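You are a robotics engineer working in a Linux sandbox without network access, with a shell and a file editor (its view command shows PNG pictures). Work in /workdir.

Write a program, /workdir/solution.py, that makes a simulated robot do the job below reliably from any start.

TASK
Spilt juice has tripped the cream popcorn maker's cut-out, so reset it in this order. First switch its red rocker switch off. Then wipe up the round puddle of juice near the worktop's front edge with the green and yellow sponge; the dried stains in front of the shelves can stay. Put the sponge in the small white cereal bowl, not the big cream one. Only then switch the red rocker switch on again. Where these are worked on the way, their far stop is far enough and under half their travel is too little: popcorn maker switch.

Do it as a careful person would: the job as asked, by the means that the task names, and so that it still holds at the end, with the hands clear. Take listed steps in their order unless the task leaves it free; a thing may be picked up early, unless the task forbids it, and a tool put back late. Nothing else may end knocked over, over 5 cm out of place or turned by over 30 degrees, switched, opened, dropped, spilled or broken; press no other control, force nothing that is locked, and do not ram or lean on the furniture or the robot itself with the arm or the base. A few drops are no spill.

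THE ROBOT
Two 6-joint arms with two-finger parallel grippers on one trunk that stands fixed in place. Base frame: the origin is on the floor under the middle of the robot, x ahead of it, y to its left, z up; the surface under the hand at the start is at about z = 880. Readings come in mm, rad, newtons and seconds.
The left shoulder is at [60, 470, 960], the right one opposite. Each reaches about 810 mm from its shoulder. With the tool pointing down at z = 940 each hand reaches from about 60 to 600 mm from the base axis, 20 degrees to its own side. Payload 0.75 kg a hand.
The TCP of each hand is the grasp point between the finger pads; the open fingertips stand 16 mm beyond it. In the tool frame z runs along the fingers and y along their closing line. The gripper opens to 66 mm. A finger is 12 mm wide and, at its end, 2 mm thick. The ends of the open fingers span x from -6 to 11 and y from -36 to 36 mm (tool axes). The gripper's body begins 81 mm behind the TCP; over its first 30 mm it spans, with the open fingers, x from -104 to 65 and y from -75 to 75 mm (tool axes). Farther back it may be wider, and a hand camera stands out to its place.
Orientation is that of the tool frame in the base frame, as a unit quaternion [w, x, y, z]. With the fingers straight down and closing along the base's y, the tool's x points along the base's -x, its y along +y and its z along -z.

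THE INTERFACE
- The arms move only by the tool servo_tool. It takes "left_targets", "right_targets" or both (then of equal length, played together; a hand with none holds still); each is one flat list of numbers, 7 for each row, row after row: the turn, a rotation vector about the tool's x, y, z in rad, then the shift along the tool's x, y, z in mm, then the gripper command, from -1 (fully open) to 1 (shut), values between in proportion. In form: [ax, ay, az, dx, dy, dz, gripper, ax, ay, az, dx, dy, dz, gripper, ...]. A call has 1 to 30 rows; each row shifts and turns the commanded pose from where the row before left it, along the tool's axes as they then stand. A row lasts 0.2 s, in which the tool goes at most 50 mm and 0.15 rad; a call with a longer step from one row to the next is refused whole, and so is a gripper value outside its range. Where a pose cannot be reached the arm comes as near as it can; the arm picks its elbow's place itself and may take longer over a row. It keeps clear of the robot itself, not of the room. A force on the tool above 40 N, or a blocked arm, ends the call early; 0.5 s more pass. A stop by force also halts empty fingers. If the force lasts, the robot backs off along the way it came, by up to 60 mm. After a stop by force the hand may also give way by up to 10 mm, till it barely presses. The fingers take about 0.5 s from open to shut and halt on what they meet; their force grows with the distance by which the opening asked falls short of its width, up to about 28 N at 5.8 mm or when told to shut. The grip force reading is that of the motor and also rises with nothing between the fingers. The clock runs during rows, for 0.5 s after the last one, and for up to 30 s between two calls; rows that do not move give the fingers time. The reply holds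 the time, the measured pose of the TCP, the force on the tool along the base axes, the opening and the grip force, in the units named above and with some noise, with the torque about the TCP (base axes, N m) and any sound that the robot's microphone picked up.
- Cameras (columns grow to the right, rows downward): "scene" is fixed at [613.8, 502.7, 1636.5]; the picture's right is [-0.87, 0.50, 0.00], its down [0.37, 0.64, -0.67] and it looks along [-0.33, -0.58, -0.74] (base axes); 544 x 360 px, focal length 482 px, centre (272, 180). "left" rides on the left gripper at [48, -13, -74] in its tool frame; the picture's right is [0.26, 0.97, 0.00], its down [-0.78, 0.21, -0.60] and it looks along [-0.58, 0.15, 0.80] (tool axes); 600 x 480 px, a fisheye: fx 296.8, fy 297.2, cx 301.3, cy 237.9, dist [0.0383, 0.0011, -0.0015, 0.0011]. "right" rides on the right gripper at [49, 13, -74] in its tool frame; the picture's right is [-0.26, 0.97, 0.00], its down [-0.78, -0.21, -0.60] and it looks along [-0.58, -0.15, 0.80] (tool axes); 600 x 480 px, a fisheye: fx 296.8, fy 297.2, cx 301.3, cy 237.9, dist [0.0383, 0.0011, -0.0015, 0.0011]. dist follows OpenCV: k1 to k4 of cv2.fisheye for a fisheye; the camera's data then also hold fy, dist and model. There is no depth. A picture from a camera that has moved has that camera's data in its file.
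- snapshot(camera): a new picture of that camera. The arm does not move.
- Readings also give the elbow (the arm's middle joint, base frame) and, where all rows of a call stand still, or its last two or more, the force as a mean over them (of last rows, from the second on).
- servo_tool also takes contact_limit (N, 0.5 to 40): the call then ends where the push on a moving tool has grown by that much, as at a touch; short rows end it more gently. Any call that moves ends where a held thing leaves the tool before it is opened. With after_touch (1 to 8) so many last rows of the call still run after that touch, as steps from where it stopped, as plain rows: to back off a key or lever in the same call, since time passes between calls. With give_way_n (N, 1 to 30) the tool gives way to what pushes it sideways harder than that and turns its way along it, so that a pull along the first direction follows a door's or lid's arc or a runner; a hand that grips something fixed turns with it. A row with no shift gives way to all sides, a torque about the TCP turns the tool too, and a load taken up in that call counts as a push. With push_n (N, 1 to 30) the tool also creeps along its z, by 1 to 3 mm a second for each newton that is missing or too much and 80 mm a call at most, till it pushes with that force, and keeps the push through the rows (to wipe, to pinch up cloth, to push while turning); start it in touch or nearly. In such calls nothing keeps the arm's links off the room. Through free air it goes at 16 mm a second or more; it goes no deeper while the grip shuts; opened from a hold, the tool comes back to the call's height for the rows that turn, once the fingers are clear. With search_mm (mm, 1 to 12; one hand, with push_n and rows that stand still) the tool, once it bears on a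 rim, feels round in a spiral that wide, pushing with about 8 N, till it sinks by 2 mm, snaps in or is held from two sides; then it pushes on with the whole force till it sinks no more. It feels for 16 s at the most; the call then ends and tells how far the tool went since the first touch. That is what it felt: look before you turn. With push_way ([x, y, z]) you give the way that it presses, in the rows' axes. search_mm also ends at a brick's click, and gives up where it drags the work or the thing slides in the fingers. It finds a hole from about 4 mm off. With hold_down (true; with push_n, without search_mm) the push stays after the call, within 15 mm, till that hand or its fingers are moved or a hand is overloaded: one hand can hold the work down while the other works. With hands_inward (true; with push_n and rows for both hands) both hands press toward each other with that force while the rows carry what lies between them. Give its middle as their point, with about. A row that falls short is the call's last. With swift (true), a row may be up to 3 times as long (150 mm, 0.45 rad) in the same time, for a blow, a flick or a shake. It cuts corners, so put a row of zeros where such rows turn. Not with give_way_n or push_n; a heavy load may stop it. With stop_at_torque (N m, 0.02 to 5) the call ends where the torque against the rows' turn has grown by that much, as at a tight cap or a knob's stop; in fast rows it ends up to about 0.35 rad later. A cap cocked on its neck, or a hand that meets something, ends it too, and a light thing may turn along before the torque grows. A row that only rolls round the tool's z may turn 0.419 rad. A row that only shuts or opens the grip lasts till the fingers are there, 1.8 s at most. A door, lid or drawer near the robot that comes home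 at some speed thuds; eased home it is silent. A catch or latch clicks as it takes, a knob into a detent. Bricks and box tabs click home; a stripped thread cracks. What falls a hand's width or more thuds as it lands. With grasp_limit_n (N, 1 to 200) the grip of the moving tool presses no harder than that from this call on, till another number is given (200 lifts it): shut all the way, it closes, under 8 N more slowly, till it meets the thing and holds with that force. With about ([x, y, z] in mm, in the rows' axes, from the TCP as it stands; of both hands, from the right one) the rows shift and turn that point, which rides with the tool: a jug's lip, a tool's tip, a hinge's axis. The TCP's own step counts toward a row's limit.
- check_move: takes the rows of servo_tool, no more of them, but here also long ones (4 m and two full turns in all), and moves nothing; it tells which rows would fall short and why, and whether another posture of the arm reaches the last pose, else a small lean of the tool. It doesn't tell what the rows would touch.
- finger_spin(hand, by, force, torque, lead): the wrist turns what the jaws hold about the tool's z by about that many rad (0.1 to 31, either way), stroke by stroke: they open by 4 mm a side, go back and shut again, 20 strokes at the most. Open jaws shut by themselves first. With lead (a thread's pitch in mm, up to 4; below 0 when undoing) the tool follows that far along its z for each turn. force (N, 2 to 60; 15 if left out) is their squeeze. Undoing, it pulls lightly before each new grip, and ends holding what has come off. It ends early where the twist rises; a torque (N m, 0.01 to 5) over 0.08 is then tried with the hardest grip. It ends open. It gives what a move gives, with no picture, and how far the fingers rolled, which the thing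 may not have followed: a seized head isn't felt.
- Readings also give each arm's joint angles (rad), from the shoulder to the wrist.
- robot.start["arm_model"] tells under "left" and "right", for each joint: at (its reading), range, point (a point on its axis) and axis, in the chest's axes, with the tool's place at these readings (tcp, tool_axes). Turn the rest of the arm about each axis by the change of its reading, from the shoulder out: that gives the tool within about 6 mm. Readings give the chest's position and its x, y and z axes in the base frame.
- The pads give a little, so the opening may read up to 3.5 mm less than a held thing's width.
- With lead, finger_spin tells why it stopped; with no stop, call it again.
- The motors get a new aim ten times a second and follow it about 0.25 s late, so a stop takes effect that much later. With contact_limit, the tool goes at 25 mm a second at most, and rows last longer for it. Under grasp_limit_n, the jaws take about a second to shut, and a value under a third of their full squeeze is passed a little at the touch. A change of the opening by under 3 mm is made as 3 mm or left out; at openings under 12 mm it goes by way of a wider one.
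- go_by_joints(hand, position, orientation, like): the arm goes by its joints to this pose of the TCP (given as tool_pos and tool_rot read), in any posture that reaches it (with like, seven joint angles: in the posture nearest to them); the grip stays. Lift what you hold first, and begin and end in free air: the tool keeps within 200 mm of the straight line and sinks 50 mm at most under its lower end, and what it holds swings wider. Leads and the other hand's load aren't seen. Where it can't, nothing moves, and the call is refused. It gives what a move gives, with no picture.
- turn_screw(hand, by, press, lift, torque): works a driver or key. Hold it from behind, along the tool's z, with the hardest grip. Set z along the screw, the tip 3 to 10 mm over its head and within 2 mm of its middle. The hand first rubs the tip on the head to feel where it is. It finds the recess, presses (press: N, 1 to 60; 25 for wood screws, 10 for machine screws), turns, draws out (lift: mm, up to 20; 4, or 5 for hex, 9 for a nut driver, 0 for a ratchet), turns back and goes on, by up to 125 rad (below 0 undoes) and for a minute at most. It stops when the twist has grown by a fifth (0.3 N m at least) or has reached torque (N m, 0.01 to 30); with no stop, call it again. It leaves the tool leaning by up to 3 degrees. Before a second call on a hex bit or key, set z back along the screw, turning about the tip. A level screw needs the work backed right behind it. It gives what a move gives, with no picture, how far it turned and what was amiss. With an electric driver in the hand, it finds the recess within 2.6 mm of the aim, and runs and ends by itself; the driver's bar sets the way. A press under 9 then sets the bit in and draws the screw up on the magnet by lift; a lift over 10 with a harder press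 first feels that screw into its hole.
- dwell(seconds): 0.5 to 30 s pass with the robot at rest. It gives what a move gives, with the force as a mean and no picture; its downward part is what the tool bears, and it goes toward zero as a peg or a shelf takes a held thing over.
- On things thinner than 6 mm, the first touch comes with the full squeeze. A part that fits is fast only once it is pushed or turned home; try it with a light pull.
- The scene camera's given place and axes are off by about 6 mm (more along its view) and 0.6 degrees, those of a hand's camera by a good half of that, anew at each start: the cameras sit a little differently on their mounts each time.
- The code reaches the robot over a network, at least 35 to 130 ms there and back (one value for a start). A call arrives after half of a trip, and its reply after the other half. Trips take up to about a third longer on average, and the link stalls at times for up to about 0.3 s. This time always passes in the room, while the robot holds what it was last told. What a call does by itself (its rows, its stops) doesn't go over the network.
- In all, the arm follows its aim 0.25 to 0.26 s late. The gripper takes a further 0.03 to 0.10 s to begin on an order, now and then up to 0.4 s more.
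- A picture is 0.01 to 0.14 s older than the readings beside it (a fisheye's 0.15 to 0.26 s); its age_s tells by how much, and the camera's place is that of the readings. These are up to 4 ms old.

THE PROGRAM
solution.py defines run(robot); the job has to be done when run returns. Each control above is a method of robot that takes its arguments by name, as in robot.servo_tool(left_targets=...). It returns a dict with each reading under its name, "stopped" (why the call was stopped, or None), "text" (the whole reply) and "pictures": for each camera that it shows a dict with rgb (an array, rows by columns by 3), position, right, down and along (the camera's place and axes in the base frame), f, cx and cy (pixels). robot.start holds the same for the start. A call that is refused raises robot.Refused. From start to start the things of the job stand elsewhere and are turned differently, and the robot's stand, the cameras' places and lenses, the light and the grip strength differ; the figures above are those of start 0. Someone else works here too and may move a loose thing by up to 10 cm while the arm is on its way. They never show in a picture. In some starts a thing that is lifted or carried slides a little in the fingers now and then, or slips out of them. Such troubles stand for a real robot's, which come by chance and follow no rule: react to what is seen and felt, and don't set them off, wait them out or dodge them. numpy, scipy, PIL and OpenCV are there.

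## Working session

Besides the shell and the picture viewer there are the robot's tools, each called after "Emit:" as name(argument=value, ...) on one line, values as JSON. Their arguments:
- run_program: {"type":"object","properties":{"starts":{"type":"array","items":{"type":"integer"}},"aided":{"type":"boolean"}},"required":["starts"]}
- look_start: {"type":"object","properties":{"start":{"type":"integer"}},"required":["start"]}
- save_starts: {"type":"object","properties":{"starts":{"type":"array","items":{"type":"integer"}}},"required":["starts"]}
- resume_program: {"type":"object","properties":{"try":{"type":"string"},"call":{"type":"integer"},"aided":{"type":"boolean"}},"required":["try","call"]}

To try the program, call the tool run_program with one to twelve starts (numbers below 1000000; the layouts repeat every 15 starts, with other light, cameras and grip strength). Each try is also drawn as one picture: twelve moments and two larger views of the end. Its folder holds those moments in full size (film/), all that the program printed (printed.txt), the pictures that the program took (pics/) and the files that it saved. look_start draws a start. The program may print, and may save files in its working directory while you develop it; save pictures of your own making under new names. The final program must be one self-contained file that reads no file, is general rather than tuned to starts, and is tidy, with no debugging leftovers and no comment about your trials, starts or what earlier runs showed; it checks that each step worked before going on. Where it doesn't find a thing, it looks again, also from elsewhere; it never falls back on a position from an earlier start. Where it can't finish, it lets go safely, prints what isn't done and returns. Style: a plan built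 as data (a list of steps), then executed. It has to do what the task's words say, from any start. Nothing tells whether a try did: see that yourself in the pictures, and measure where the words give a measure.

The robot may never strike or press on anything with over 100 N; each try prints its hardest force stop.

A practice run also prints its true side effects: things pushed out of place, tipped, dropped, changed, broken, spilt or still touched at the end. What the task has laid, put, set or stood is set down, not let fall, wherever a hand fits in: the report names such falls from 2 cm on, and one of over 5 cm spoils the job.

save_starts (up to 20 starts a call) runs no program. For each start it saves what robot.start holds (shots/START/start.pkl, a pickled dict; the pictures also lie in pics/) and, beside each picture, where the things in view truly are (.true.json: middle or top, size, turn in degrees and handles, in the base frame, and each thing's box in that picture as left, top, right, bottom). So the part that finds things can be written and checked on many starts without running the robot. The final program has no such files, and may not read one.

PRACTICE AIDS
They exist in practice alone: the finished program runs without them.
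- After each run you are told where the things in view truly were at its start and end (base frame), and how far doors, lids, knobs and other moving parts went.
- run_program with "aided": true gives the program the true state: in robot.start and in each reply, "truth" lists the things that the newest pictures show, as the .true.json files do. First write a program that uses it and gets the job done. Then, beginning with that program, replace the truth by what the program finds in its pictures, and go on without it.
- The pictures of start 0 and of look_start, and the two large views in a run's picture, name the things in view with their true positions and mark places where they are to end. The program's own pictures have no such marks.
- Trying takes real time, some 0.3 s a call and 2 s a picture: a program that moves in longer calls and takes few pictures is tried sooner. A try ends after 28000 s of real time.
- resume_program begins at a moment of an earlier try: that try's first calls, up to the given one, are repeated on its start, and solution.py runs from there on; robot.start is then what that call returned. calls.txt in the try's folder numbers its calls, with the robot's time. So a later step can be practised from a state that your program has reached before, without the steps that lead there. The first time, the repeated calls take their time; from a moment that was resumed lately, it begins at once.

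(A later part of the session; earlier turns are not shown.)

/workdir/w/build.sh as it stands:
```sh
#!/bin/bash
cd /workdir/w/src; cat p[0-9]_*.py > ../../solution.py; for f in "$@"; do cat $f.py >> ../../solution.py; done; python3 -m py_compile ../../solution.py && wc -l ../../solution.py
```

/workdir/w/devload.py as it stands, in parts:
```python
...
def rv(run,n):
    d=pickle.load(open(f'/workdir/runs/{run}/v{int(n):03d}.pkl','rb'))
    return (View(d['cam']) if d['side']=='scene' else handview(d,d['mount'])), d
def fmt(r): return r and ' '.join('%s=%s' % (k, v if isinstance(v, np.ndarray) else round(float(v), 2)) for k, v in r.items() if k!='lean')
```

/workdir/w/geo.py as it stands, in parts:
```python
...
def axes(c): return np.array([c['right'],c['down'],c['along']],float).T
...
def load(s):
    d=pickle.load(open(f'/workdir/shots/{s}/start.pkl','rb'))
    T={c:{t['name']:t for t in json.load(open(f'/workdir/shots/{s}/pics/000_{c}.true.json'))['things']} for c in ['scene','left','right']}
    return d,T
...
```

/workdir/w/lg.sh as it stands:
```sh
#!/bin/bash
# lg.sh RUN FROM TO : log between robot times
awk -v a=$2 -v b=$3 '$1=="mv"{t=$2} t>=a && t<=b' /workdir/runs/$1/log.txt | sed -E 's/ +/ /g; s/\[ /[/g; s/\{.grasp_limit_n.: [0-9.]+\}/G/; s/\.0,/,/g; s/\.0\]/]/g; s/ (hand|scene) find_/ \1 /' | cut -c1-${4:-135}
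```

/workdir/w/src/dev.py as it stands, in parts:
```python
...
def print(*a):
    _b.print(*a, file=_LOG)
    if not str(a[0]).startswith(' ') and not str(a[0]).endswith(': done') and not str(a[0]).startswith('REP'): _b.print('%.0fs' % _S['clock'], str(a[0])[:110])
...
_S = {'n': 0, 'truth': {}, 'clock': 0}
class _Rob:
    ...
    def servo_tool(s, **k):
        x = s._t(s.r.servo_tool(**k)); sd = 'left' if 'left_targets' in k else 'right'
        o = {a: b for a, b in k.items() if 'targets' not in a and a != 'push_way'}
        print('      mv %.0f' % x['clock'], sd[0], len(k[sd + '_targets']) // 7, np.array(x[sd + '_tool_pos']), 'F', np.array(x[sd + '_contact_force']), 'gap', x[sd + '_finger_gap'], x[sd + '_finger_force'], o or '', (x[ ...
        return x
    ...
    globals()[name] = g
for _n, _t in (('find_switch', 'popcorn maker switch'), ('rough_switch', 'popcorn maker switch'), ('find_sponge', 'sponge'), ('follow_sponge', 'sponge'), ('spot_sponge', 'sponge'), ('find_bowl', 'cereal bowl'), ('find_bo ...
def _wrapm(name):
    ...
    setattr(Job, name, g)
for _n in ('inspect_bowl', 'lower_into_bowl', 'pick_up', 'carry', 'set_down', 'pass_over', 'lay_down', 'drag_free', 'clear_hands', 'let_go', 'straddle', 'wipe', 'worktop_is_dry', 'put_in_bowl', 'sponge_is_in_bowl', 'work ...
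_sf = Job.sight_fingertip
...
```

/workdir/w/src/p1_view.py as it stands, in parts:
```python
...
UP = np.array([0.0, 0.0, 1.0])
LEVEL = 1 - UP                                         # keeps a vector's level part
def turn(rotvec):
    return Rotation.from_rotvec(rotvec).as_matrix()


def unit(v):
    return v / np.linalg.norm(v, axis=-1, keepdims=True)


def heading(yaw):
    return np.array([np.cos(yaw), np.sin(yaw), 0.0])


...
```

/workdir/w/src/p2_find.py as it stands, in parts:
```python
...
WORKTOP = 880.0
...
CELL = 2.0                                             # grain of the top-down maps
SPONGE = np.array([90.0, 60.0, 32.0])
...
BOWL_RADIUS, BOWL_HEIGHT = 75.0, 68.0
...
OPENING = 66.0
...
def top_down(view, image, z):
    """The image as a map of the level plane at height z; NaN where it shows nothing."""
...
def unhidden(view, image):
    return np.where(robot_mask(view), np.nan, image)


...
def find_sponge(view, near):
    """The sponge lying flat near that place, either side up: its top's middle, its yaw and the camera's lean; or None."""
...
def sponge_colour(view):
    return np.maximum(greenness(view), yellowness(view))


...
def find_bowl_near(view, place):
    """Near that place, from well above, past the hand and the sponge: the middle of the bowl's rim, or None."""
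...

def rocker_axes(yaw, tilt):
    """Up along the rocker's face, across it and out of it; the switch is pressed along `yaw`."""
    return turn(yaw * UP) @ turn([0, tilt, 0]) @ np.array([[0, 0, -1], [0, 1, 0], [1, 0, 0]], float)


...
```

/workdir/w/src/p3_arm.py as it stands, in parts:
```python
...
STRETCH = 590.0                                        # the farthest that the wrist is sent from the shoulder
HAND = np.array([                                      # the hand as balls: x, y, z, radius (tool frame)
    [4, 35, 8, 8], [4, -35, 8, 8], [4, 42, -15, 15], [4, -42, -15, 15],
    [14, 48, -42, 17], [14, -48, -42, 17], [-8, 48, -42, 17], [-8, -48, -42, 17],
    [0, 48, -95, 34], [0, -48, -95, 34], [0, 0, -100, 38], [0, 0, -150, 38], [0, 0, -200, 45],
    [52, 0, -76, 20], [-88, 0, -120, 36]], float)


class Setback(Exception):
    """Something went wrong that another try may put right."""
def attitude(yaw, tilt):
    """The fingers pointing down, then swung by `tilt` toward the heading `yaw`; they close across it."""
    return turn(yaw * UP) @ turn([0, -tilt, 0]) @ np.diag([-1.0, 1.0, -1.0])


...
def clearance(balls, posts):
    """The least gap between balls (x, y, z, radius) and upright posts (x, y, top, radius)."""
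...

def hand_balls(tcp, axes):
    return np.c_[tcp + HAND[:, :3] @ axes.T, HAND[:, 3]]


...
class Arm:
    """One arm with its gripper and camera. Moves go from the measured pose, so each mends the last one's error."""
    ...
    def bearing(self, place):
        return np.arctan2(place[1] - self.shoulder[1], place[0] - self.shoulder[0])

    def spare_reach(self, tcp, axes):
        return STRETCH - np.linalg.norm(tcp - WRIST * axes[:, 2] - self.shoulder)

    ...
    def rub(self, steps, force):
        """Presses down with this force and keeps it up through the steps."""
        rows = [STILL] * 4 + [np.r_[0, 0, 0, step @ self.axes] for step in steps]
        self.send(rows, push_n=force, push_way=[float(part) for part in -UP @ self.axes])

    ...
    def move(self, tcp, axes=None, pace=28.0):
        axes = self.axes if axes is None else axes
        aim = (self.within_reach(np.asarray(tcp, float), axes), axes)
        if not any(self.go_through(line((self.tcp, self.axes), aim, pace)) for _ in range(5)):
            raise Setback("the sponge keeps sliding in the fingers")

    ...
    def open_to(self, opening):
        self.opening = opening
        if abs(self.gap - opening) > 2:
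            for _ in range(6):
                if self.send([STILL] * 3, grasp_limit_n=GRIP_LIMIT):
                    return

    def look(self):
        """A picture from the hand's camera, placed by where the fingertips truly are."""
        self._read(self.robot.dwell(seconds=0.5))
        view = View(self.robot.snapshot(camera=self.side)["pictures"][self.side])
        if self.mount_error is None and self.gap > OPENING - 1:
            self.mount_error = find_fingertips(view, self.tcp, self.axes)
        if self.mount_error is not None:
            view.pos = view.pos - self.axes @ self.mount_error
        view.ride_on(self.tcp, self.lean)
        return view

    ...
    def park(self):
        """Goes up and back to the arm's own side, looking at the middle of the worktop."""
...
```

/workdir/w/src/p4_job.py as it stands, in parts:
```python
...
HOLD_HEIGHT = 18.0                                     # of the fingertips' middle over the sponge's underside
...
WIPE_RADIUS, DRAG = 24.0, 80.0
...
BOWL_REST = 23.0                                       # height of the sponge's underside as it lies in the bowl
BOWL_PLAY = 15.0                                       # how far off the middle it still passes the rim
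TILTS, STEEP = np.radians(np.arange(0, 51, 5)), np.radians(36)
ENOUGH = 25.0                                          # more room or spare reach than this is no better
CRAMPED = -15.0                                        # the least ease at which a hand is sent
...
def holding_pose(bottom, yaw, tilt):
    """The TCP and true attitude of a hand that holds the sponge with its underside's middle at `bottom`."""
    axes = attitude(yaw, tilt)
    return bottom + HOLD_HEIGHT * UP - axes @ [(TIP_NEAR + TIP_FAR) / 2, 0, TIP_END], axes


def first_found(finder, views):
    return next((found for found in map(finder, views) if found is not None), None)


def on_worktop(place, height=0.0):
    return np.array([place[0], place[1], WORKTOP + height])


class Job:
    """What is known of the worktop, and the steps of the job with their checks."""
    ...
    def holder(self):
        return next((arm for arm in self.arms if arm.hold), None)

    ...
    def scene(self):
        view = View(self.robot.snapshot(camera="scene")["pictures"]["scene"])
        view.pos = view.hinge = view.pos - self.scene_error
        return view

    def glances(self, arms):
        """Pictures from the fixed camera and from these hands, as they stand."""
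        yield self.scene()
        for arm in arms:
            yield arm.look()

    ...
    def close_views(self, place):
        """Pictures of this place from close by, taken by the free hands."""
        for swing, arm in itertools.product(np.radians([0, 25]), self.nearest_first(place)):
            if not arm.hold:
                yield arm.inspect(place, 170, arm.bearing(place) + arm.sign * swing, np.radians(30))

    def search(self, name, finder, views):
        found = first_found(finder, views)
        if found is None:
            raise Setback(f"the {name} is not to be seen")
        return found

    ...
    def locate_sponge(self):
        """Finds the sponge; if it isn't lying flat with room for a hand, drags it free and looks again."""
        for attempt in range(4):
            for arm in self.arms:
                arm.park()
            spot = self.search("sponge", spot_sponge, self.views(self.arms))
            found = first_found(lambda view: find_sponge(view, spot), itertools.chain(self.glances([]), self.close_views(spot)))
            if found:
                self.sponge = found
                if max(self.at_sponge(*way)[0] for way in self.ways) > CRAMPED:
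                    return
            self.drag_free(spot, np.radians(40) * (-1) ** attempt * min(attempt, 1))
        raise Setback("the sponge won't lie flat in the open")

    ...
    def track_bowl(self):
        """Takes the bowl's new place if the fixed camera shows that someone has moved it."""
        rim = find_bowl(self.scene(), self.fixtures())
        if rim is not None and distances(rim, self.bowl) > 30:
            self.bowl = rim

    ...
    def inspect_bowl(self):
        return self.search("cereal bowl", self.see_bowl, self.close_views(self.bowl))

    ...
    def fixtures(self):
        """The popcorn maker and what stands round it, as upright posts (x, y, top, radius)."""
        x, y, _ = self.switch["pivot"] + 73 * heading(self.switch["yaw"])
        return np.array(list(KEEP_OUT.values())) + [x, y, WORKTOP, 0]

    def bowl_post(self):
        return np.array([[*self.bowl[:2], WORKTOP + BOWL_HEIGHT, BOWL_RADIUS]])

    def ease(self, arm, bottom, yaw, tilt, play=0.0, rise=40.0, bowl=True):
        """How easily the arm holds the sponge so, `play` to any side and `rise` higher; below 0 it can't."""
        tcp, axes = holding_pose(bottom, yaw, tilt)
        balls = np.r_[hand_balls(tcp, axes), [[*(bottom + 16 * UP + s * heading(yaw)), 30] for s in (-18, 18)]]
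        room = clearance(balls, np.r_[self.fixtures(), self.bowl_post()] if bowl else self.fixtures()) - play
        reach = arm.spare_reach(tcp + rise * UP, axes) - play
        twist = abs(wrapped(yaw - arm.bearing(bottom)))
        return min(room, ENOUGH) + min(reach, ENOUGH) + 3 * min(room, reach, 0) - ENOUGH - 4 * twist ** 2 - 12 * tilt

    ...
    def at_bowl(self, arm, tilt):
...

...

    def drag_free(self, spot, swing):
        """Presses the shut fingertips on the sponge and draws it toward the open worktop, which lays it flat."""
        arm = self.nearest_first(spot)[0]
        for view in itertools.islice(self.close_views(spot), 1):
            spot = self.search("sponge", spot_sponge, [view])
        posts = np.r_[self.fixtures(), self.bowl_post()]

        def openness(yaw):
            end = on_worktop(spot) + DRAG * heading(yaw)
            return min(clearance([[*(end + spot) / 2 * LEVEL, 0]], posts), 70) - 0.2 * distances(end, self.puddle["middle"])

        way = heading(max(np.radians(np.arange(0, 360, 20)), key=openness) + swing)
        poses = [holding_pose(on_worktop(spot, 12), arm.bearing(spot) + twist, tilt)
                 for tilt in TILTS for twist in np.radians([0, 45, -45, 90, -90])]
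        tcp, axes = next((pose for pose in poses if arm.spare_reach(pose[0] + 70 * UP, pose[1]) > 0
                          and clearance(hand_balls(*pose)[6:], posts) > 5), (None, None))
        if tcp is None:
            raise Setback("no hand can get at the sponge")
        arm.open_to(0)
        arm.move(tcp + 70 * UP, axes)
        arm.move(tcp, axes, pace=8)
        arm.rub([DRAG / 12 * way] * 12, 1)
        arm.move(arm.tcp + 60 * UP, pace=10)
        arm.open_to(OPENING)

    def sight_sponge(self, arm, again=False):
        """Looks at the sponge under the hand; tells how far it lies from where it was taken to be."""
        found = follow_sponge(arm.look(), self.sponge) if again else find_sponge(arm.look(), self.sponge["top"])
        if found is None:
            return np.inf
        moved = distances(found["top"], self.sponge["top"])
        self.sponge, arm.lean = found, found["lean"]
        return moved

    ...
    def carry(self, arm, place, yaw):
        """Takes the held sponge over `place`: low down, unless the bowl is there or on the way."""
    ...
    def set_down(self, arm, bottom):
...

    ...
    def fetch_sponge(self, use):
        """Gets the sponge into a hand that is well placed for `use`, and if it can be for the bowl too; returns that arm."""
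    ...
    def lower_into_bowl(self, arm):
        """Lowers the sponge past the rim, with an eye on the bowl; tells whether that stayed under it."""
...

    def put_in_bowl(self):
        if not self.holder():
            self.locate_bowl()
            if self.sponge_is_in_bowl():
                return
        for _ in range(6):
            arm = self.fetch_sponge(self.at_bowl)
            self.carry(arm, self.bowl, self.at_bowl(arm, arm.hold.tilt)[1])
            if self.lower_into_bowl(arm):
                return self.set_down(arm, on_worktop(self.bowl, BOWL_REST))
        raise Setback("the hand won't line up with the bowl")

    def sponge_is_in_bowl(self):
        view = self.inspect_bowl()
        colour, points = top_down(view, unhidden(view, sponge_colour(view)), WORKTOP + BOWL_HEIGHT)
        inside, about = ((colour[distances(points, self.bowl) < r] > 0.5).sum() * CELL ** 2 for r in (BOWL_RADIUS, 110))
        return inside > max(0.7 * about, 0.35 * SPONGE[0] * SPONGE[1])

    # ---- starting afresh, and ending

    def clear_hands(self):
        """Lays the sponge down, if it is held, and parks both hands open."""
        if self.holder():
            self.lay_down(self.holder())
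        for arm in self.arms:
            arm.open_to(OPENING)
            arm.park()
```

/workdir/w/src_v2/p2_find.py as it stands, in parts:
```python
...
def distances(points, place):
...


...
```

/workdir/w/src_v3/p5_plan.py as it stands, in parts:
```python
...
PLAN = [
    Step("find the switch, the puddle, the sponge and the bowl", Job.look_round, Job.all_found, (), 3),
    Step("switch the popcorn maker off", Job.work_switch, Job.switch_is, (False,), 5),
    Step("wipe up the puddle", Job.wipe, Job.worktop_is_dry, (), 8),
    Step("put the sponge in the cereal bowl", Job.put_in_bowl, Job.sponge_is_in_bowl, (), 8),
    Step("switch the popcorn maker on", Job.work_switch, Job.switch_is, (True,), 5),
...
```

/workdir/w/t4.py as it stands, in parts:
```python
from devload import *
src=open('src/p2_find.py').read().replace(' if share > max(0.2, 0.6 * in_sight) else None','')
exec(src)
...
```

```bash
cd /workdir/w && cp -r src src_v4 && python3 - <<'E'
def sub(f, a, b):
    s=open('src/'+f).read(); assert s.count(a)==1,(f,a[:50],s.count(a)); open('src/'+f,'w').write(s.replace(a,b))
sub('p2_find.py','''def rocker_axes(yaw, tilt):''','''def find_sponge_over_bowl(view, rim):
    """The sponge as it shows over the bowl: its middle and the share of it that is inside the rim; or None."""
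    colour, points = top_down(view, unhidden(view, sponge_colour(view)), WORKTOP + BOWL_HEIGHT)
    spots = points[(colour > 0.5) & (distances(points, rim) < BOWL_RADIUS + 35)]
    inside = distances(spots, rim) < BOWL_RADIUS
    if inside.sum() * CELL ** 2 < 0.35 * SPONGE[0] * SPONGE[1]:
        return None
    return {"middle": spots.mean(axis=0), "share": inside.mean()}


def rocker_axes(yaw, tilt):''')
sub('p3_arm.py','''HAND = np.array([                                      # the hand as balls: x, y, z, radius (tool frame)
    [4, 35, 8, 8], [4, -35, 8, 8], [4, 42, -15, 15], [4, -42, -15, 15],
    [14, 48, -42, 17], [14, -48, -42, 17], [-8, 48, -42, 17], [-8, -48, -42, 17],
    [0, 48, -95, 34], [0, -48, -95, 34], [0, 0, -100, 38], [0, 0, -150, 38], [0, 0, -200, 45],
    [52, 0, -76, 20], [-88, 0, -120, 36]], float)
''','''FINGER = np.array([[4, 2, 8, 8], [4, 9, -15, 15],      # a shut finger and the hand's body, as balls: x, y, z, radius
                   [14, 15, -42, 17], [-8, 15, -42, 17]], float)
BODY = np.array([[0, 48, -95, 34], [0, -48, -95, 34], [0, 0, -100, 38], [0, 0, -150, 38], [0, 0, -200, 45],
                 [52, 0, -76, 20], [-88, 0, -120, 36]], float)
''')
sub('p3_arm.py','''def hand_balls(tcp, axes):
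    return np.c_[tcp + HAND[:, :3] @ axes.T, HAND[:, 3]]
''','''def hand_balls(tcp, axes, opening=OPENING):
    """The hand as balls; the first two are the fingertips."""
    fingers = (FINGER + [0, opening / 2, 0, 0])[:, None] * [[1, 1, 1, 1], [1, -1, 1, 1]]
    balls = np.r_[fingers.reshape(-1, 4), BODY]
    return np.c_[tcp + balls[:, :3] @ axes.T, balls[:, 3]]
''')
s=open('src/p4_job.py').read()
a=s.index('    def drag_free('); b=s.index('    def sight_sponge(')
s=s[:a]+'''    def poke(self, place):
        """Brings the shut fingertips of the best-placed hand down to this point; returns that arm."""
        def ease(option):
            arm, (tcp, axes), awkwardness = option
            room = clearance(hand_balls(tcp, axes, 0)[2:], self.obstacles())
            return min(room, arm.spare_reach(tcp + 80 * UP, axes), 10) - awkwardness

        options = [(arm, holding_pose(place - HOLD_HEIGHT * UP, arm.bearing(place) + twist, tilt), 3 * tilt + twist ** 2)
                   for arm, tilt in self.ways for twist in np.radians(np.arange(-90, 91, 30))]
        arm, (tcp, axes), _ = best = max(options, key=ease)
        if ease(best) < CRAMPED:
            raise Setback("no hand can get at the sponge")
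        arm.open_to(0)
        arm.move(tcp + 80 * UP, axes)
        arm.move(tcp, axes, pace=8)
        return arm

    def drag_free(self, spot, swing):
        """Presses the shut fingertips on the sponge and draws it toward the open worktop, which lays it flat."""
        def openness(yaw):
            halfway, end = (spot * LEVEL + share * DRAG * heading(yaw) for share in (0.5, 1))
            return min(clearance([[*halfway, 0]], self.obstacles()), 70) - 0.2 * distances(end, self.puddle["middle"])

        spot = self.search("sponge", spot_sponge, self.close_views(spot))
        way = heading(max(np.radians(np.arange(0, 360, 20)), key=openness) + swing)
        arm = self.poke(on_worktop(spot, SPONGE[2] - 2))
        arm.rub([DRAG / 12 * way] * 12, 1)
        arm.withdraw()

'''+s[b:]
a=s.index('    def put_in_bowl('); b=s.index('    # ---- starting afresh')
s=s[:a]+'''    def sponge_over_bowl(self):
        """The sponge over the bowl, from the camera that shows least of it inside the rim; or None."""
        seen = [find_sponge_over_bowl(view, self.bowl) for view in (self.inspect_bowl(), self.scene())]
        return min(filter(None, seen), key=lambda found: found["share"], default=None)

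    def push_off_rim(self, place):
        """Sweeps the shut fingertips over the rim at this place, toward the bowl's middle."""
        way = unit((self.bowl - place) * LEVEL)
        arm = self.poke(on_worktop(self.bowl - (BOWL_RADIUS + 70) * way, BOWL_HEIGHT + SPONGE[2] / 2))
        arm.move(arm.tcp + 100 * way, pace=8)
        arm.withdraw()

    def put_in_bowl(self):
        if not self.holder():
            self.track_bowl()
            fallen = self.sponge_over_bowl()
            if fallen and fallen["share"] < IN_BOWL:
                self.push_off_rim(fallen["middle"])
            if fallen:
                return
        for _ in range(6):
            arm = self.fetch_sponge(self.at_bowl)
            self.carry(arm, self.bowl, self.at_bowl(arm, arm.hold.tilt)[1])
            if self.lower_into_bowl(arm):
                self.set_down(arm, on_worktop(self.bowl, BOWL_REST))
                return
        raise Setback("the hand won't line up with the bowl")

    def sponge_is_in_bowl(self):
        found = self.sponge_over_bowl()
        return found is not None and found["share"] >= IN_BOWL

'''+s[b:]
open('src/p4_job.py','w').write(s)
sub('p4_job.py','''TILTS, STEEP =''','''IN_BOWL = 0.7                                          # the least share of it that then shows inside the rim
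TILTS, STEEP =''')
sub('p4_job.py','''    def ease(self, arm, bottom''','''    def obstacles(self):
        return np.r_[self.fixtures(), self.bowl_post()]

    def ease(self, arm, bottom''')
sub('p4_job.py','np.r_[self.fixtures(), self.bowl_post()] if bowl else','self.obstacles() if bowl else')
sub('p4_job.py','''        for attempt in range(4):
            for arm in self.arms:
                arm.park()
            spot = self.search("sponge", spot_sponge, self.views(self.arms))
            found = first_found(lambda view: find_sponge(view, spot), itertools.chain(self.glances([]), self.close_views(spot)))
''','''        for swing in np.radians([0, -40, 40, -40]):
            for arm in self.arms:
                arm.park()
            spot = self.search("sponge", spot_sponge, self.views(self.arms))
            views = itertools.chain(self.glances([]), self.close_views(spot))
            found = first_found(lambda view: find_sponge(view, spot), views)
''')
sub('p4_job.py','self.drag_free(spot, np.radians(40) * (-1) ** attempt * min(attempt, 1))','self.drag_free(spot, swing)')
sub('p3_arm.py','''    def look(self):''','''    def withdraw(self):
        self.move(self.tcp + 60 * UP, pace=10)
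        self.open_to(OPENING)

    def look(self):''')
sub('dev.py',"'drag_free', 'clear_hands'","'drag_free', 'poke', 'push_off_rim', 'clear_hands'")
sub('dev.py',"('find_puddle', '')","('find_puddle', ''), ('find_sponge_over_bowl', 'sponge')")
E
cat > t24.py <<'E'
import glob, re, pickle, sys
from devload import *
for run in sorted(glob.glob('/workdir/runs/03[24]_start*')):
    L=open(run+'/log.txt',errors='ignore').read().splitlines()
    idx=[i for i,l in enumerate(L) if '> inspect_bowl' in l][1:]
    for i in idx[-1:]:
        l=[l for l in L[i:i+25] if 'find_bowl_near' in l][0]
        n=int(re.search(r'v(\d+)',l).group(1)); out=[]
        for k in (n-1,n):
            v,d=rv(run.split('/')[-1],k); b=np.array(d['truth']['cereal bowl']['centre']); rim=find_bowl_near(v,b)
            out.append(str(fmt(find_sponge_over_bowl(v,b if rim is None else rim))))
        print(run.split('/')[-1], (np.array(d['truth']['sponge']['centre'])-b), ' | '.join(out))
E
python3 t24.py; grep -n "" ../runs/034_start3/calls.txt | tail -14 | cut -c1-100; grep -a -n "slip" ../runs/034_start*/log.txt | cut -c1-90 | head -0
```

```text
032_start1005 [-1.  1.  7.] middle=[445.3 175.7 948. ] share=1.0 | middle=[472.1 204.  948. ] share=1.0
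032_start1012 [3. 1. 7.] middle=[577.  130.8 948. ] share=1.0 | middle=[588.9 128.4 948. ] share=1.0
032_start1013 [1. 0. 7.] middle=[619.7 172.1 948. ] share=1.0 | middle=[626.6 182.  948. ] share=0.99
032_start1014 [ 4. -2.  7.] middle=[591.6  89.9 948. ] share=1.0 | middle=[601.7 106.1 948. ] share=0.99
032_start1016 [-3.  2.  7.] middle=[326.4 248.8 948. ] share=1.0 | middle=[337.3 262.6 948. ] share=1.0
032_start1019 [-1.  0.  7.] middle=[444.2 136.3 948. ] share=1.0 | middle=[480.4 127.9 948. ] share=1.0
032_start66 [1. 0. 7.] middle=[362.5  84.4 948. ] share=1.0 | middle=[389.2  74.5 948. ] share=1.0
032_start69 [-1. -1.  7.] middle=[584.5  92.9 948. ] share=1.0 | middle=[593.5 106.2 948. ] share=1.0
034_start0 [  1. -32.  21.] middle=[463.9 127.9 948. ] share=0.76 | middle=[468.7 141.9 948. ] share=0.93
034_start10 [-4. 27. 18.] middle=[442.2 177.8 948. ] share=1.0 | middle=[455.5 177.  948. ] share=0.92
034_start12 [-27. 108.  15.] None | None
034_start3 [-59.  38.  50.] middle=[411.1 157.  948. ] share=0.77 | middle=[394.6 140.7 948. ] share=0.58
034_start5 [-71.  80.  14.] None | None
034_start7 [-157.  106.  -18.] None | None
177:177 252.0 s servo_tool
178:178 252.0 s snapshot
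179:179 253.5 s dwell
180:180 253.6 s snapshot
181:181 256.3 s servo_tool
182:182 257.4 s dwell
183:183 257.4 s snapshot
184:184 259.8 s servo_tool
185:185 259.9 s snapshot
186:186 262.9 s servo_tool
187:187 263.9 s dwell
188:188 264.0 s snapshot
189:189 266.4 s servo_tool
190:190 266.5 s snapshot
```

```bash
cd /workdir/w && cat src/x_desc.py; for p in "3 246" "5 313" "7 370" "12 135"; do set -- $p; awk -v t=$2 '$2>=t-4 && $2<=t+3' ../runs/034_start$1/calls.txt | tr '\n' ';'; echo; done
```

```text
_init = Job.__init__
def _init2(self, robot):
    _init(self, robot); a = self.left
    a.opening = SQUEEZED; a.hold = Hold(*[-0.5803433848571229, 0.6108652381980153, 6.941152149614027]); a.lean = np.array([[0.9950658099396639, 0.00011503060413596546, -0.099217038139024], [-0.0014225247235864428, 0.9999130814490512, -0.013107477654895798], [0.09920690657676619, 0.013183941558688716, 0.9949794838952437]]); a.mount_error = np.array([-1.4658326137693873, -0.4869260767170304, 2.4660909434128264])
    self.switch = dict(pivot=np.array([627., -60, 931]), yaw=0.0); self.bowl = np.array([591.7, 119.3, 949]); self.puddle = dict(middle=np.array([420., 20, 880]), radius=36)
    self.sponge = dict(top=np.array([390., -60, 912])); self.scene_error = np.array([0., 0, 0])
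Job.__init__ = _init2
del PLAN[:3]
170 243.3 s servo_tool;171 243.3 s snapshot;172 244.4 s dwell;173 244.5 s snapshot;174 244.6 s snapshot;175 247.4 s servo_tool;176 248.8 s servo_tool;
222 309.5 s servo_tool;223 309.6 s snapshot;224 310.7 s dwell;225 310.8 s snapshot;226 310.9 s snapshot;227 313.6 s servo_tool;228 315.0 s servo_tool;
259 366.3 s servo_tool;260 366.5 s snapshot;261 367.8 s dwell;262 367.9 s snapshot;263 368.1 s snapshot;264 370.3 s servo_tool;265 371.8 s servo_tool;
88 132.2 s servo_tool;89 132.2 s snapshot;90 133.3 s dwell;91 133.3 s snapshot;92 133.4 s snapshot;93 136.0 s servo_tool;94 137.4 s servo_tool;
```

```bash
cd /workdir/w && cat > src/x_rec.py <<'E'

_init = Job.__init__
def _init2(self, robot):
    _init(self, robot); self.clear_hands(); self.scene(); self.right.look(); self.left.look(); T = _S['truth']
    t = T['popcorn maker switch']; p = np.array(t.get('pivot', t.get('centre')), float)
    self.switch = dict(pivot=p, yaw=0.0); self.bowl = on_worktop(T['cereal bowl']['centre'], 68); self.puddle = dict(middle=on_worktop(p + [-205, 81, 0]), radius=36)
    self.sponge = dict(top=np.array([390., -60, 912]))
Job.__init__ = _init2
del PLAN[4], PLAN[:3]
E
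./build.sh dev x_rec
```

```text
1406 ../../solution.py
```

Emit:
resume_program(try="034_start3", call=174, aided=true)

```text
start 3: the program ran to its end; ended at 589 s after 315 calls; force stops 0; side effects: none; picture: runs/035_start3/film.png
truly, at the start (base frame, mm): popcorn maker switch middle [572.0, -110.0, 932.0], turned to 12.0 degrees (shut -12.0, open 12.0); sponge middle [429.0, -172.0, 896.0]; cereal bowl middle [452.0, 140.0, 914.0], turned 17.0 degrees; dispenser knob middle [418.0, -406.0, 1031.0], turned to -0.0 degrees (shut 0.0, open 360.0); cereal dispenser middle [480.0, -423.0, 1060.0], turned -105.0 degrees; popcorn maker hood middle [650.0, -69.0, 1117.0], turned -180.0 degrees; jar lid middle [550.0, 320.0, 972.0], turned -80.0 degrees; popcorn maker middle [648.0, -110.0, 971.0], turned -180.0 degrees; popping corn jar middle [550.0, 320.0, 927.0], turned -80.0 degrees
truly, at the end (base frame, mm): popcorn maker switch middle [572.0, -110.0, 932.0], turned to 12.0 degrees (shut -12.0, open 12.0); sponge middle [271.0, 234.0, 896.0]; cereal bowl middle [459.0, 136.0, 914.0], turned 18.0 degrees; dispenser knob middle [418.0, -406.0, 1031.0], turned to -0.0 degrees (shut 0.0, open 360.0); cereal dispenser middle [480.0, -423.0, 1060.0], turned -105.0 degrees; popping corn jar middle [550.0, 320.0, 927.0], turned -80.0 degrees; popcorn maker hood middle [650.0, -69.0, 1117.0], turned -180.0 degrees; popcorn maker middle [648.0, -110.0, 971.0], turned -180.0 degrees
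truly, parts that move: popcorn maker switch turns from -12 (shut) to 12 (open) degrees: 12 at the start, 12 to 12 on the way, 12 at the end; dispenser knob turns from 0 (shut) to 360 (open) degrees: -0 at the start, -0 to -0 on the way, -0 at the end; dial turns from 0 (shut) to 355 (open) degrees: 0 at the start, 0 to 0 on the way, 0 at the end; top right pantry counter drawer slides from 0 (shut) to 705 (open) mm: 0 at the start, 0 to 0 on the way, 0 at the end
284s put the sponge in the cereal bowl: not done yet
383s put the sponge in the cereal bowl: the fingers won't line up with the sponge
416s put the sponge in the cereal bowl: the fingers won't line up with the sponge
450s put the sponge in the cereal bowl: the fingers won't line up with the sponge
484s put the sponge in the cereal bowl: the fingers won't line up with the sponge
518s put the sponge in the cereal bowl: the fingers won't line up with the sponge
552s put the sponge in the cereal bowl: the fingers won't line up with the sponge
586s put the sponge in the cereal bowl: the fingers won't line up with the sponge
586s Not done: put the sponge in the cereal bowl
```

Emit:
resume_program(try="034_start5", call=226, aided=true)

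```text
start 5: the program ran to its end; ended at 725 s after 239 calls; force stops 0; side effects: sponge was dropped, not set down; sponge was let fall 9 cm into its place; picture: runs/036_start5/film.png
truly, at the start (base frame, mm): popcorn maker switch middle [572.0, -160.0, 932.0], turned to 12.0 degrees (shut -12.0, open 12.0); sponge middle [412.0, -287.0, 896.0]; cereal bowl middle [467.0, 109.0, 914.0], turned -21.0 degrees; dispenser knob middle [418.0, -456.0, 1031.0], turned to -0.0 degrees (shut 0.0, open 360.0); dispenser lid middle [470.0, -470.0, 1259.0], turned -105.0 degrees; cereal dispenser middle [480.0, -473.0, 1060.0], turned -105.0 degrees; jar lid middle [550.0, 270.0, 972.0], turned -80.0 degrees; popcorn maker hood middle [650.0, -119.0, 1117.0], turned -180.0 degrees; popcorn maker middle [648.0, -160.0, 971.0], turned -180.0 degrees
truly, at the end (base frame, mm): popcorn maker switch middle [572.0, -160.0, 932.0], turned to 12.0 degrees (shut -12.0, open 12.0); sponge middle [396.0, 189.0, 928.0]; cereal bowl middle [467.0, 109.0, 914.0], turned -21.0 degrees; dispenser knob middle [418.0, -456.0, 1031.0], turned to -0.0 degrees (shut 0.0, open 360.0); jar lid middle [550.0, 270.0, 972.0], turned -80.0 degrees; dispenser lid middle [470.0, -470.0, 1259.0], turned -105.0 degrees; popping corn jar middle [550.0, 270.0, 927.0], turned -80.0 degrees; cereal dispenser middle [480.0, -473.0, 1060.0], turned -105.0 degrees; popcorn maker hood middle [650.0, -119.0, 1117.0], turned -180.0 degrees; popcorn maker middle [648.0, -160.0, 971.0], turned -180.0 degrees
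truly, parts that move: popcorn maker switch turns from -12 (shut) to 12 (open) degrees: 12 at the start, 12 to 12 on the way, 12 at the end; dispenser knob turns from 0 (shut) to 360 (open) degrees: -0 at the start, -0 to -0 on the way, -0 at the end; dial turns from 0 (shut) to 355 (open) degrees: 0 at the start, 0 to 0 on the way, 0 at the end
369s put the sponge in the cereal bowl: no hand can get at the sponge
420s put the sponge in the cereal bowl: no hand can get at the sponge
471s put the sponge in the cereal bowl: no hand can get at the sponge
522s put the sponge in the cereal bowl: no hand can get at the sponge
573s put the sponge in the cereal bowl: no hand can get at the sponge
624s put the sponge in the cereal bowl: no hand can get at the sponge
675s put the sponge in the cereal bowl: no hand can get at the sponge
725s put the sponge in the cereal bowl: no hand can get at the sponge
725s Not done: put the sponge in the cereal bowl
```

```bash
cd /workdir/w && ./lg.sh 035_start3 250 384 125 | grep -v "find_fingertips\|_near" | head -90; ./lg.sh 036_start5 300 370 125 | grep -v " mv " | tail -12
```

```text
 mv 254 l 10 [385.4 194.3 1090.6] F [-8.5 6.6 -7. ] gap 65.9 0.1 
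 mv 258 l 9 [291. 240. 1124.5] F [1.3 1. 5.4] gap 65.9 0.1 
 v007 hand sponge_over_bowl middle=[412.4 158.3 948. ] share=0.8 | true [393, 178, 964] 980.0
 v007 scene sponge_over_bowl middle=[392.3 158.6 948. ] share=0.58 | true [393, 178, 964] 980.0
 > push_off_rim 258s [392.3 158.6 948. ]
 > poke 258s [310.3 178.9 964. ]
 mv 263 l 3 [291.5 239.6 1121.7] F [0.3 2.3 0.6] gap 0.0 10.3 G 
 mv 266 l 10 [313.1 177. 1059.1] F [-7.6 9.5 -5.2] gap 0.0 10.3 
 mv 269 l 15 [314.2 174.1 982.9] F [0.9 -0.2 4.6] gap 0.0 10.4 
 mv 273 l 18 [410.5 149.9 979.7] F [-11.9 11.2 -0.2] gap 0.0 10.5 
 mv 276 l 11 [410.3 150.1 1038.4] F [-12.2 11.4 -7. ] gap 0.0 10.6 
 mv 278 l 3 [410.6 149.8 1038.1] F [-9.4 6.8 -3.9] gap 65.9 0.0 G 
 > inspect_bowl 278s
 mv 280 l 11 [385.2 198.2 1098.1] F [-1.8 -0.6 5. ] gap 65.9 0.1 
 mv 284 l 9 [290.6 241.9 1121.1] F [0.8 2.2 5.3] gap 65.9 0.1 
 v010 hand sponge_over_bowl None | true [355, 204, 927] 975.0
 v010 scene sponge_over_bowl None | true [355, 204, 927] 975.0
put the sponge in the cereal bowl: not done yet
 v011 scene bowl [452.6 143.3 949.9] | true [452, 140, 914] 
 > inspect_bowl 284s
 mv 287 l 9 [384.7 196.7 1089.7] F [-8.7 6.5 -5.4] gap 65.9 0.0 
 mv 291 l 9 [292. 239.7 1123.9] F [-1. 1. 1.9] gap 65.9 0.1 
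 v014 hand sponge_over_bowl None | true [355, 204, 927] 975.0
 v014 scene sponge_over_bowl None | true [355, 204, 927] 975.0
 v015 scene spot_sponge [350.2 182.1 912. ] | true [355, 204, 927] 975.0
 v016 scene sponge None | true [355, 204, 927] 975.0
 mv 295 l 8 [288.5 243.1 1057.3] F [-2.9 1. 0. ] gap 65.9 0.0 
 mv 298 l 8 [290.1 241.1 1117.6] F [-5. 8.2 -8.2] gap 65.9 0.0 
 v017 hand sponge None | true [355, 204, 927] 975.0
 mv 304 r 18 [314.7 99.2 1059.8] F [-7.6 -17.7 -6.9] gap 65.9 0.0 
 mv 309 r 18 [288. -240.9 1122.8] F [0. 1.4 6.7] gap 65.9 0.1 
 v018 hand sponge None | true [355, 204, 927] 975.0
 mv 313 l 8 [271.4 209.7 1063.1] F [0.2 -0.1 4.7] gap 65.9 0.1 
 mv 316 l 8 [288. 240.1 1117.8] F [-4.9 4.5 -6.2] gap 65.9 0.0 
 v019 hand sponge None | true [355, 204, 927] 975.0
 mv 321 r 18 [278.6 99.2 1050.4] F [-4.3 -18.3 -5.4] gap 65.9 0.0 
 mv 327 r 18 [290. -240.7 1120.9] F [-1.2 -3.6 1.3] gap 65.9 0.1 
 v020 hand sponge None | true [355, 204, 927] 975.0
 > drag_free 327s [350.2 182.1 912. ] 0
 mv 330 l 8 [290.8 241.3 1061.8] F [-3.2 0.5 -0.1] gap 65.9 0.1 
 mv 333 l 8 [290.1 241.7 1116.4] F [-6. 5.5 -7.3] gap 65.9 0.1 
 v021 hand spot_sponge [384.2 181. 912. ] | true [355, 204, 927] 975.0
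 > poke 333s [384.2 181. 910. ]
 mv 338 l 3 [290.3 240.8 1117. ] F [-3.7 2.1 -3. ] gap 0.0 15.1 G 
 mv 340 l 11 [378.4 186.4 1008. ] F [0.9 -1. 5.9] gap 0.0 14.5 
 mv 344 l 16 [380.5 183.1 931.7] F [1.4 -1.4 10.8] gap 0.0 14.3 
 mv 348 l 16 [300.4 187.2 913.9] F [8.8 -8.3 0.4] gap 0.0 13.9 {'push_n': 1} 
 mv 351 l 11 [295.9 189.8 975.2] F [-4.3 8.7 -0.6] gap 0.0 14.2 
 mv 352 l 3 [296.5 189.1 974.2] F [-5.5 8.4 -0.8] gap 65.9 0.1 G 
 mv 354 l 7 [296.9 190. 1031.4] F [-3.4 7.4 -2. ] gap 65.9 0.1 
 mv 357 l 10 [288.4 239.2 1120.5] F [-5. 3.8 -5.3] gap 65.9 0.0 
 v022 scene spot_sponge [283.5 256.7 912. ] | true [271, 234, 896] 912.0
 v023 scene sponge top=[277.7 247.5 922.7] yaw=144.4 green_up=0.0 lean=[-0.2 0.1] share=0.88 in_sight=0.98 | true [271, 234, 
 > pick_up 357s left 0
 mv 360 l 10 [271.3 251.2 1070.7] F [0.9 0. 4.3] gap 65.9 0.0 
 mv 361 l 8 [261.7 257.4 1049.7] F [0.6 -0.5 3.7] gap 65.9 0.1 
 mv 362 l 7 [257.4 261. 1034.5] F [0.6 0.1 6.3] gap 65.9 0.1 
 mv 364 l 7 [255.5 262.2 1029.8] F [0.5 1.4 3.6] gap 65.9 0.0 
 v024 hand sponge top=[268.9 237.7 921.5] yaw=147.9 green_up=0.0 lean=[1.8 4.3] share=1.0 in_sight=1.0 | true [271, 234, 896]
 mv 367 l 10 [254.9 261.6 1034.2] F [4.6 -4.7 4.3] gap 65.9 0.1 
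 v025 hand follow_sponge top=[272.4 234.5 923.5] yaw=147.8 green_up=0.0 lean=[3.1 5.9] share=1.0 in_sight=1.0 | true [271, 23
 tip [-33.2 17.4 94.5]
 mv 370 l 14 [253. 262.5 1042.6] F [1.3 1.4 -0.8] gap 65.9 0.1 
 v026 hand follow_sponge top=[273.7 234.2 924. ] yaw=147.8 green_up=0.0 lean=[3.1 6.4] share=1.0 in_sight=1.0 | true [271, 23
 tip [-35.8 16.7 102.2]
 mv 372 l 15 [251.3 262. 1049.5] F [2.3 0.7 -1.4] gap 65.9 0.0 
 v027 hand follow_sponge top=[274.5 233.7 924.7] yaw=147.8 green_up=0.0 lean=[3.2 6.5] share=1.0 in_sight=1.0 | true [271, 23
 tip [-37.7 15.2 108.1]
 mv 374 l 15 [249.2 261.6 1058.4] F [-3.6 3.3 -7.9] gap 65.9 0.1 
 v028 hand follow_sponge top=[275.4 233.2 925.4] yaw=147.8 green_up=0.0 lean=[3.3 6.7] share=1.0 in_sight=1.0 | true [271, 23
 tip [-39.6 13.5 116. ]
 mv 377 l 16 [247.4 263.1 1066. ] F [-1.2 2.3 -4. ] gap 65.9 0.0 
 v029 hand follow_sponge top=[276.2 232.9 926. ] yaw=147.7 green_up=0.0 lean=[3.2 7. ] share=1.0 in_sight=1.0 | true [271, 23
 tip [-42.5 13.5 122.4]
 mv 379 l 16 [245. 263.8 1074.1] F [-1. 2.9 -4.6] gap 65.9 0.0 
 v030 hand follow_sponge top=[277.4 232.8 926.9] yaw=147.6 green_up=0.0 lean=[3.2 7.2] share=1.0 in_sight=1.0 | true [271, 23
 tip [-45.5 11.9 129.4]
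 mv 382 l 17 [243. 265.3 1081.6] F [-1.9 0.2 -2.3] gap 65.9 0.0 
 v031 hand follow_sponge top=[278.1 232.4 927.4] yaw=147.7 green_up=0.0 lean=[3.3 7.4] share=1.0 in_sight=1.0 | true [271, 23
 tip [-48.4 12. 135.8]
put the sponge in the cereal bowl: the fingers won't line up with the sponge
 > clear_hands 383s
 v009 scene sponge None | true [396, 189, 928] 975.0
 v010 hand sponge None | true [396, 189, 928] 975.0
 v011 hand sponge None | true [396, 189, 928] 975.0
 v012 hand sponge None | true [396, 189, 928] 975.0
 v013 hand sponge None | true [396, 189, 928] 975.0
 > drag_free 362s [394.7 181. 912. ] 0
 v014 hand spot_sponge [441.1 160.5 912. ] | true [396, 189, 928] 975.0
 > poke 369s [441.1 160.5 910. ]
put the sponge in the cereal bowl: no hand can get at the sponge
 > clear_hands 369s
 v015 scene bowl [469. 114.8 947.9] | true [467, 109, 914] 
 > inspect_bowl 369s
```

```bash
cd /workdir/w && cat > t25.py <<'E'
import pickle, numpy as np
from scipy.spatial.transform import Rotation as R
from scipy.optimize import least_squares
np.set_printoptions(precision=2,suppress=True,linewidth=200)
s=pickle.load(open('/workdir/shots/0/start.pkl','rb')); m=s['arm_model']['left']
print(m.keys()); J=m['joints'] if 'joints' in m else m
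for j in J: print(j)
print(m['tcp'], m['tool_axes'])
E
python3 t25.py
```

```text
dict_keys(['at', 'range', 'point', 'axis', 'slides', 'tcp', 'tool_axes'])
at
range
point
axis
slides
tcp
tool_axes
[271.1, 104.3, 174.5] [[-1.0, 0.0014, 0.0056], [0.0015, 1.0, 0.009], [-0.0055, 0.009, -0.9999]]
```

```bash
cd /workdir/w && cat > t25.py <<'E'
import pickle, numpy as np
from scipy.spatial.transform import Rotation as R
from scipy.optimize import least_squares
for f in ('p1_view','p2_find','p3_arm'): exec(open(f'/workdir/w/src/{f}.py').read())
np.set_printoptions(precision=2,suppress=True,linewidth=200)
s=pickle.load(open('/workdir/shots/0/start.pkl','rb')); m=s['arm_model']['left']
at=np.array(m['at']); rg=np.array(m['range']); P=np.array(m['point']); A=np.array(m['axis'])
print(at); print(rg.T); print(P)
def fk(q):
    Rm=np.eye(3); t=np.zeros(3)
    for i in range(len(q)):
        r=turn(A[i]*(q[i]-at[i])); t=Rm@(P[i]-r@P[i])+t; Rm=Rm@r
    return Rm@np.array(m['tcp'])+t+[0,0,960], Rm@np.array(m['tool_axes']).T
def ik(p,Rt):
    f=lambda q: np.r_[fk(q)[0]-p, 300*R.from_matrix(fk(q)[1].T@Rt).as_rotvec()]
    lo,hi=rg[:,0]-1e-6,rg[:,1]+1e-6
    r=least_squares(f,np.clip(at,lo+1e-7,hi-1e-7),bounds=(lo,hi)); return r.x,np.linalg.norm(r.fun)
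sh=np.array([60,470,0.]); b=np.radians(-48)
for tilt in (0,15,30):
  for d in (200,240,280,320,360,400):
    out=[]
    for z in (915,1000):
        q,e=ik(sh+d*heading(b)+z*UP, attitude(b,np.radians(tilt))); out.append('%s e%.0f'%(q,e))
    print(tilt,d,*out)
E
python3 t25.py; grep -a "mv 36[0-9]" ../runs/035_start3/log.txt | head -3
```

```text
[1.05 0.29 0.   0.93 0.   1.94 1.04]
[[-3.05 -1.82  0.    0.03 -3.05 -1.83 -3.05]
 [ 3.05  1.22  0.    3.11  3.05  2.2   3.05]]
[[ 60.  470.  -48. ]
 [ 60.  470.    0. ]
 [ 60.  470.    0. ]
 [131.5 346.2 270.4]
 [225.4 183.8 339.7]
 [272.3 102.5 374.3]
 [271.6 103.5 269.5]]
0 200 [ 0.84 -0.4   0.    2.48  0.    1.07 -0.  ] e0 [ 0.84 -0.51  0.    2.25  0.    1.4  -0.  ] e0
0 240 [ 0.84 -0.26  0.    2.36  0.    1.05 -0.  ] e0 [ 0.84 -0.37  0.    2.15  0.    1.37 -0.  ] e0
0 280 [ 0.84 -0.13  0.    2.22  0.    1.05 -0.  ] e0 [ 0.84 -0.24  0.    2.03  0.    1.35 -0.  ] e0
0 320 [ 0.84 -0.01  0.    2.08  0.    1.07 -0.  ] e0 [ 0.84 -0.11  0.    1.9   0.    1.35 -0.  ] e0
0 360 [ 0.84  0.11  0.    1.93  0.    1.1  -0.  ] e0 [ 0.84  0.02  0.    1.75  0.    1.37 -0.  ] e0
0 400 [ 0.84  0.23  0.    1.76  0.    1.15 -0.  ] e0 [ 0.84  0.15  0.    1.58  0.    1.41 -0.  ] e0
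15 200 [ 0.84 -0.6   0.    2.63  0.    0.85 -0.  ] e0 [ 0.84 -0.71  0.    2.39  0.    1.2  -0.  ] e0
15 240 [ 0.84 -0.43  0.    2.52  0.    0.79 -0.  ] e0 [ 0.84 -0.55  0.    2.3   0.    1.13 -0.  ] e0
15 280 [ 0.84 -0.29  0.    2.41  0.    0.76 -0.  ] e0 [ 0.84 -0.41  0.    2.2   0.    1.09 -0.  ] e0
15 320 [ 0.84 -0.15  0.    2.28  0.    0.76 -0.  ] e0 [ 0.84 -0.27  0.    2.08  0.    1.07 -0.  ] e0
15 360 [ 0.84 -0.03  0.    2.14  0.    0.77 -0.  ] e0 [ 0.84 -0.14  0.    1.95  0.    1.07 -0.  ] e0
15 400 [ 0.84  0.09  0.    1.99  0.    0.8  -0.  ] e0 [ 0.84 -0.01  0.    1.81  0.    1.08 -0.  ] e0
30 200 [ 0.84 -0.8   0.    2.79  0.    0.62 -0.  ] e0 [ 0.84 -0.91  0.    2.54  0.    0.98 -0.  ] e0
30 240 [ 0.84 -0.59  0.    2.7   0.    0.51 -0.  ] e0 [ 0.84 -0.73  0.    2.47  0.    0.88 -0.  ] e0
30 280 [ 0.84 -0.42  0.    2.59  0.    0.44 -0.  ] e0 [ 0.84 -0.57  0.    2.38  0.    0.81 -0.  ] e0
30 320 [ 0.84 -0.27  0.    2.47  0.    0.42 -0.  ] e0 [ 0.84 -0.42  0.    2.28  0.    0.76 -0.  ] e0
30 360 [ 0.84 -0.14  0.    2.34  0.    0.42 -0.  ] e0 [ 0.84 -0.28  0.    2.16  0.    0.74 -0.  ] e0
30 400 [ 0.84 -0.02  0.    2.2   0.    0.43 -0.  ] e0 [ 0.84 -0.15  0.    2.03  0.    0.73 -0.  ] e0
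      mv 360 l 10 [ 271.3  251.2 1070.7] F [0.9 0.  4.3] gap 65.9 0.0   
      mv 361 l 8 [ 261.7  257.4 1049.7] F [ 0.6 -0.5  3.7] gap 65.9 0.1   
      mv 362 l 7 [ 257.4  261.  1034.5] F [0.6 0.1 6.3] gap 65.9 0.1   
```

```bash
cd /workdir/w && awk '$2>=356 && $2<=368' ../runs/035_start3/calls.txt | tr '\n' ';'; cat > src/x_why.py <<'E'

def run(robot):
    a = Arm(robot, 'left'); _b.print(robot.start['text'][:900] if 'text' in robot.start else '')
    r = robot.check_move(left_targets=[0, 0, 0, *map(float, -100 * UP @ a.axes), -1]); _b.print(r['text'][:900])
    r = robot.servo_tool(left_targets=[0, 0, 0, *map(float, -15 * UP @ a.axes), -1] * 4); _b.print(r['text'][:700])
E
./build.sh dev x_why
```

```text
237 356.7 s servo_tool;238 356.7 s snapshot;239 356.9 s snapshot;240 359.8 s servo_tool;241 361.2 s servo_tool;242 362.4 s servo_tool;243 363.6 s servo_tool;244 364.6 s dwell;245 364.7 s snapshot;246 367.2 s servo_tool;1402 ../../solution.py
```

Emit:
resume_program(try="035_start3", call=243, aided=true)

```text
start 3: the program ran to its end; ended at 365 s after 2 calls; force stops 0; side effects: none; picture: runs/037_start3/film.png
truly, at the start (base frame, mm): popcorn maker switch middle [572.0, -110.0, 932.0], turned to 12.0 degrees (shut -12.0, open 12.0); sponge middle [429.0, -172.0, 896.0]; cereal bowl middle [452.0, 140.0, 914.0], turned 17.0 degrees; dispenser knob middle [418.0, -406.0, 1031.0], turned to -0.0 degrees (shut 0.0, open 360.0); cereal dispenser middle [480.0, -423.0, 1060.0], turned -105.0 degrees; popcorn maker hood middle [650.0, -69.0, 1117.0], turned -180.0 degrees; jar lid middle [550.0, 320.0, 972.0], turned -80.0 degrees; popcorn maker middle [648.0, -110.0, 971.0], turned -180.0 degrees; popping corn jar middle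 [550.0, 320.0, 927.0], turned -80.0 degrees
truly, at the end (base frame, mm): popcorn maker switch middle [572.0, -110.0, 932.0], turned to 12.0 degrees (shut -12.0, open 12.0); sponge middle [271.0, 234.0, 896.0]; cereal bowl middle [459.0, 136.0, 914.0], turned 18.0 degrees; dispenser knob middle [418.0, -406.0, 1031.0], turned to -0.0 degrees (shut 0.0, open 360.0); jar lid middle [550.0, 320.0, 972.0], turned -80.0 degrees; cereal dispenser middle [480.0, -423.0, 1060.0], turned -105.0 degrees; popping corn jar middle [550.0, 320.0, 927.0], turned -80.0 degrees; popcorn maker hood middle [650.0, -69.0, 1117.0], turned -180.0 degrees; popcorn maker middle [648.0, -110.0, 971.0], turned -180.0 degrees
truly, parts that move: popcorn maker switch turns from -12 (shut) to 12 (open) degrees: 12 at the start, 12 to 12 on the way, 12 at the end; dispenser knob turns from 0 (shut) to 360 (open) degrees: -0 at the start, -0 to -0 on the way, -0 at the end; dial turns from 0 (shut) to 355 (open) degrees: 0 at the start, 0 to 0 on the way, 0 at the end
clock: 363.6
left_tool_pos: [255.4, 262.1, 1030.0]
left_tool_rot: [0.065, 0.3, 0.952, 0.004]
left_contact_force: [0.7, 1.5, 2.5]
left_wrist_torque: [-0.07, -0.01, 0.01]
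left_finger_gap: 65.9
left_finger_force: 0.0
left_joint angles: [0.869, -0.307, 0.0, 1.998, 3.063, -1.346, -2.869]
left_elbow: [38.2, 495.9, 1264.1]
left hand out of reach, approached as far as the arm can: row 3 (row 3: joint 4 at its end (1 is at the shoulder); short by 9.0 mm and 0.07 rad)
right_tool_pos: [289.7, -240.5, 1118.2]
right_tool_rot: [0.206, -0.294, 0.931, 0.07]
right_contact_force: [-1.8, -1.5, -0.1]
right_wrist_torque: [0.02, -0.01, 0.02]
right_finger_gap: 65.9
right_finger_force: 0.0
right_joint angles: [0.838, -0.38, 0.0, 1.822, -0.089, 1.271, 0.23]
right_elbow: [22.0, -512.1, 1261.0]
left joints allow a turn about the tool's z of: [0.175, -5.76]
chest position: [-0.1, -0.0, 959.9]
chest axes: [[1.0, 0.0
every row is in reach
clock: 365.0
left_tool_pos: [255.6, 260.6, 970.8]
left_tool_rot: [0.063, 0.3, 0.952, 0.006]
left_contact_force: [2.0, 0.6, 6.2]
left_wrist_torque: [0.18, 0.3, 0.0]
left_finger_gap: 65.9
left_finger_force: 0.1
left_joint angles: [0.873, -0.255, 0.0, 2.152, 3.058, -1.145, -2.848]
left_elbow: [49.0, 484.1, 1265.2]
right_tool_pos: [289.7, -240.5, 1118.2]
right_tool_rot: [0.206, -0.294, 0.931, 0.07]
right_contact_force: [-0.2, -1.5, 0.1]
right_wrist_torque: [-0.02, -0.01, 0.02]
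right_finger_gap: 65.9
right_finger_force: 0.1
right_joint angles: [0.838, -0.38, 0.0, 1.822, -0.089, 1.271, 0.23]
right_elbow: [22.0, -512.1, 1261.0]
left joints allow a turn about the tool's z of: [0.175, -5.76]
chest po
```

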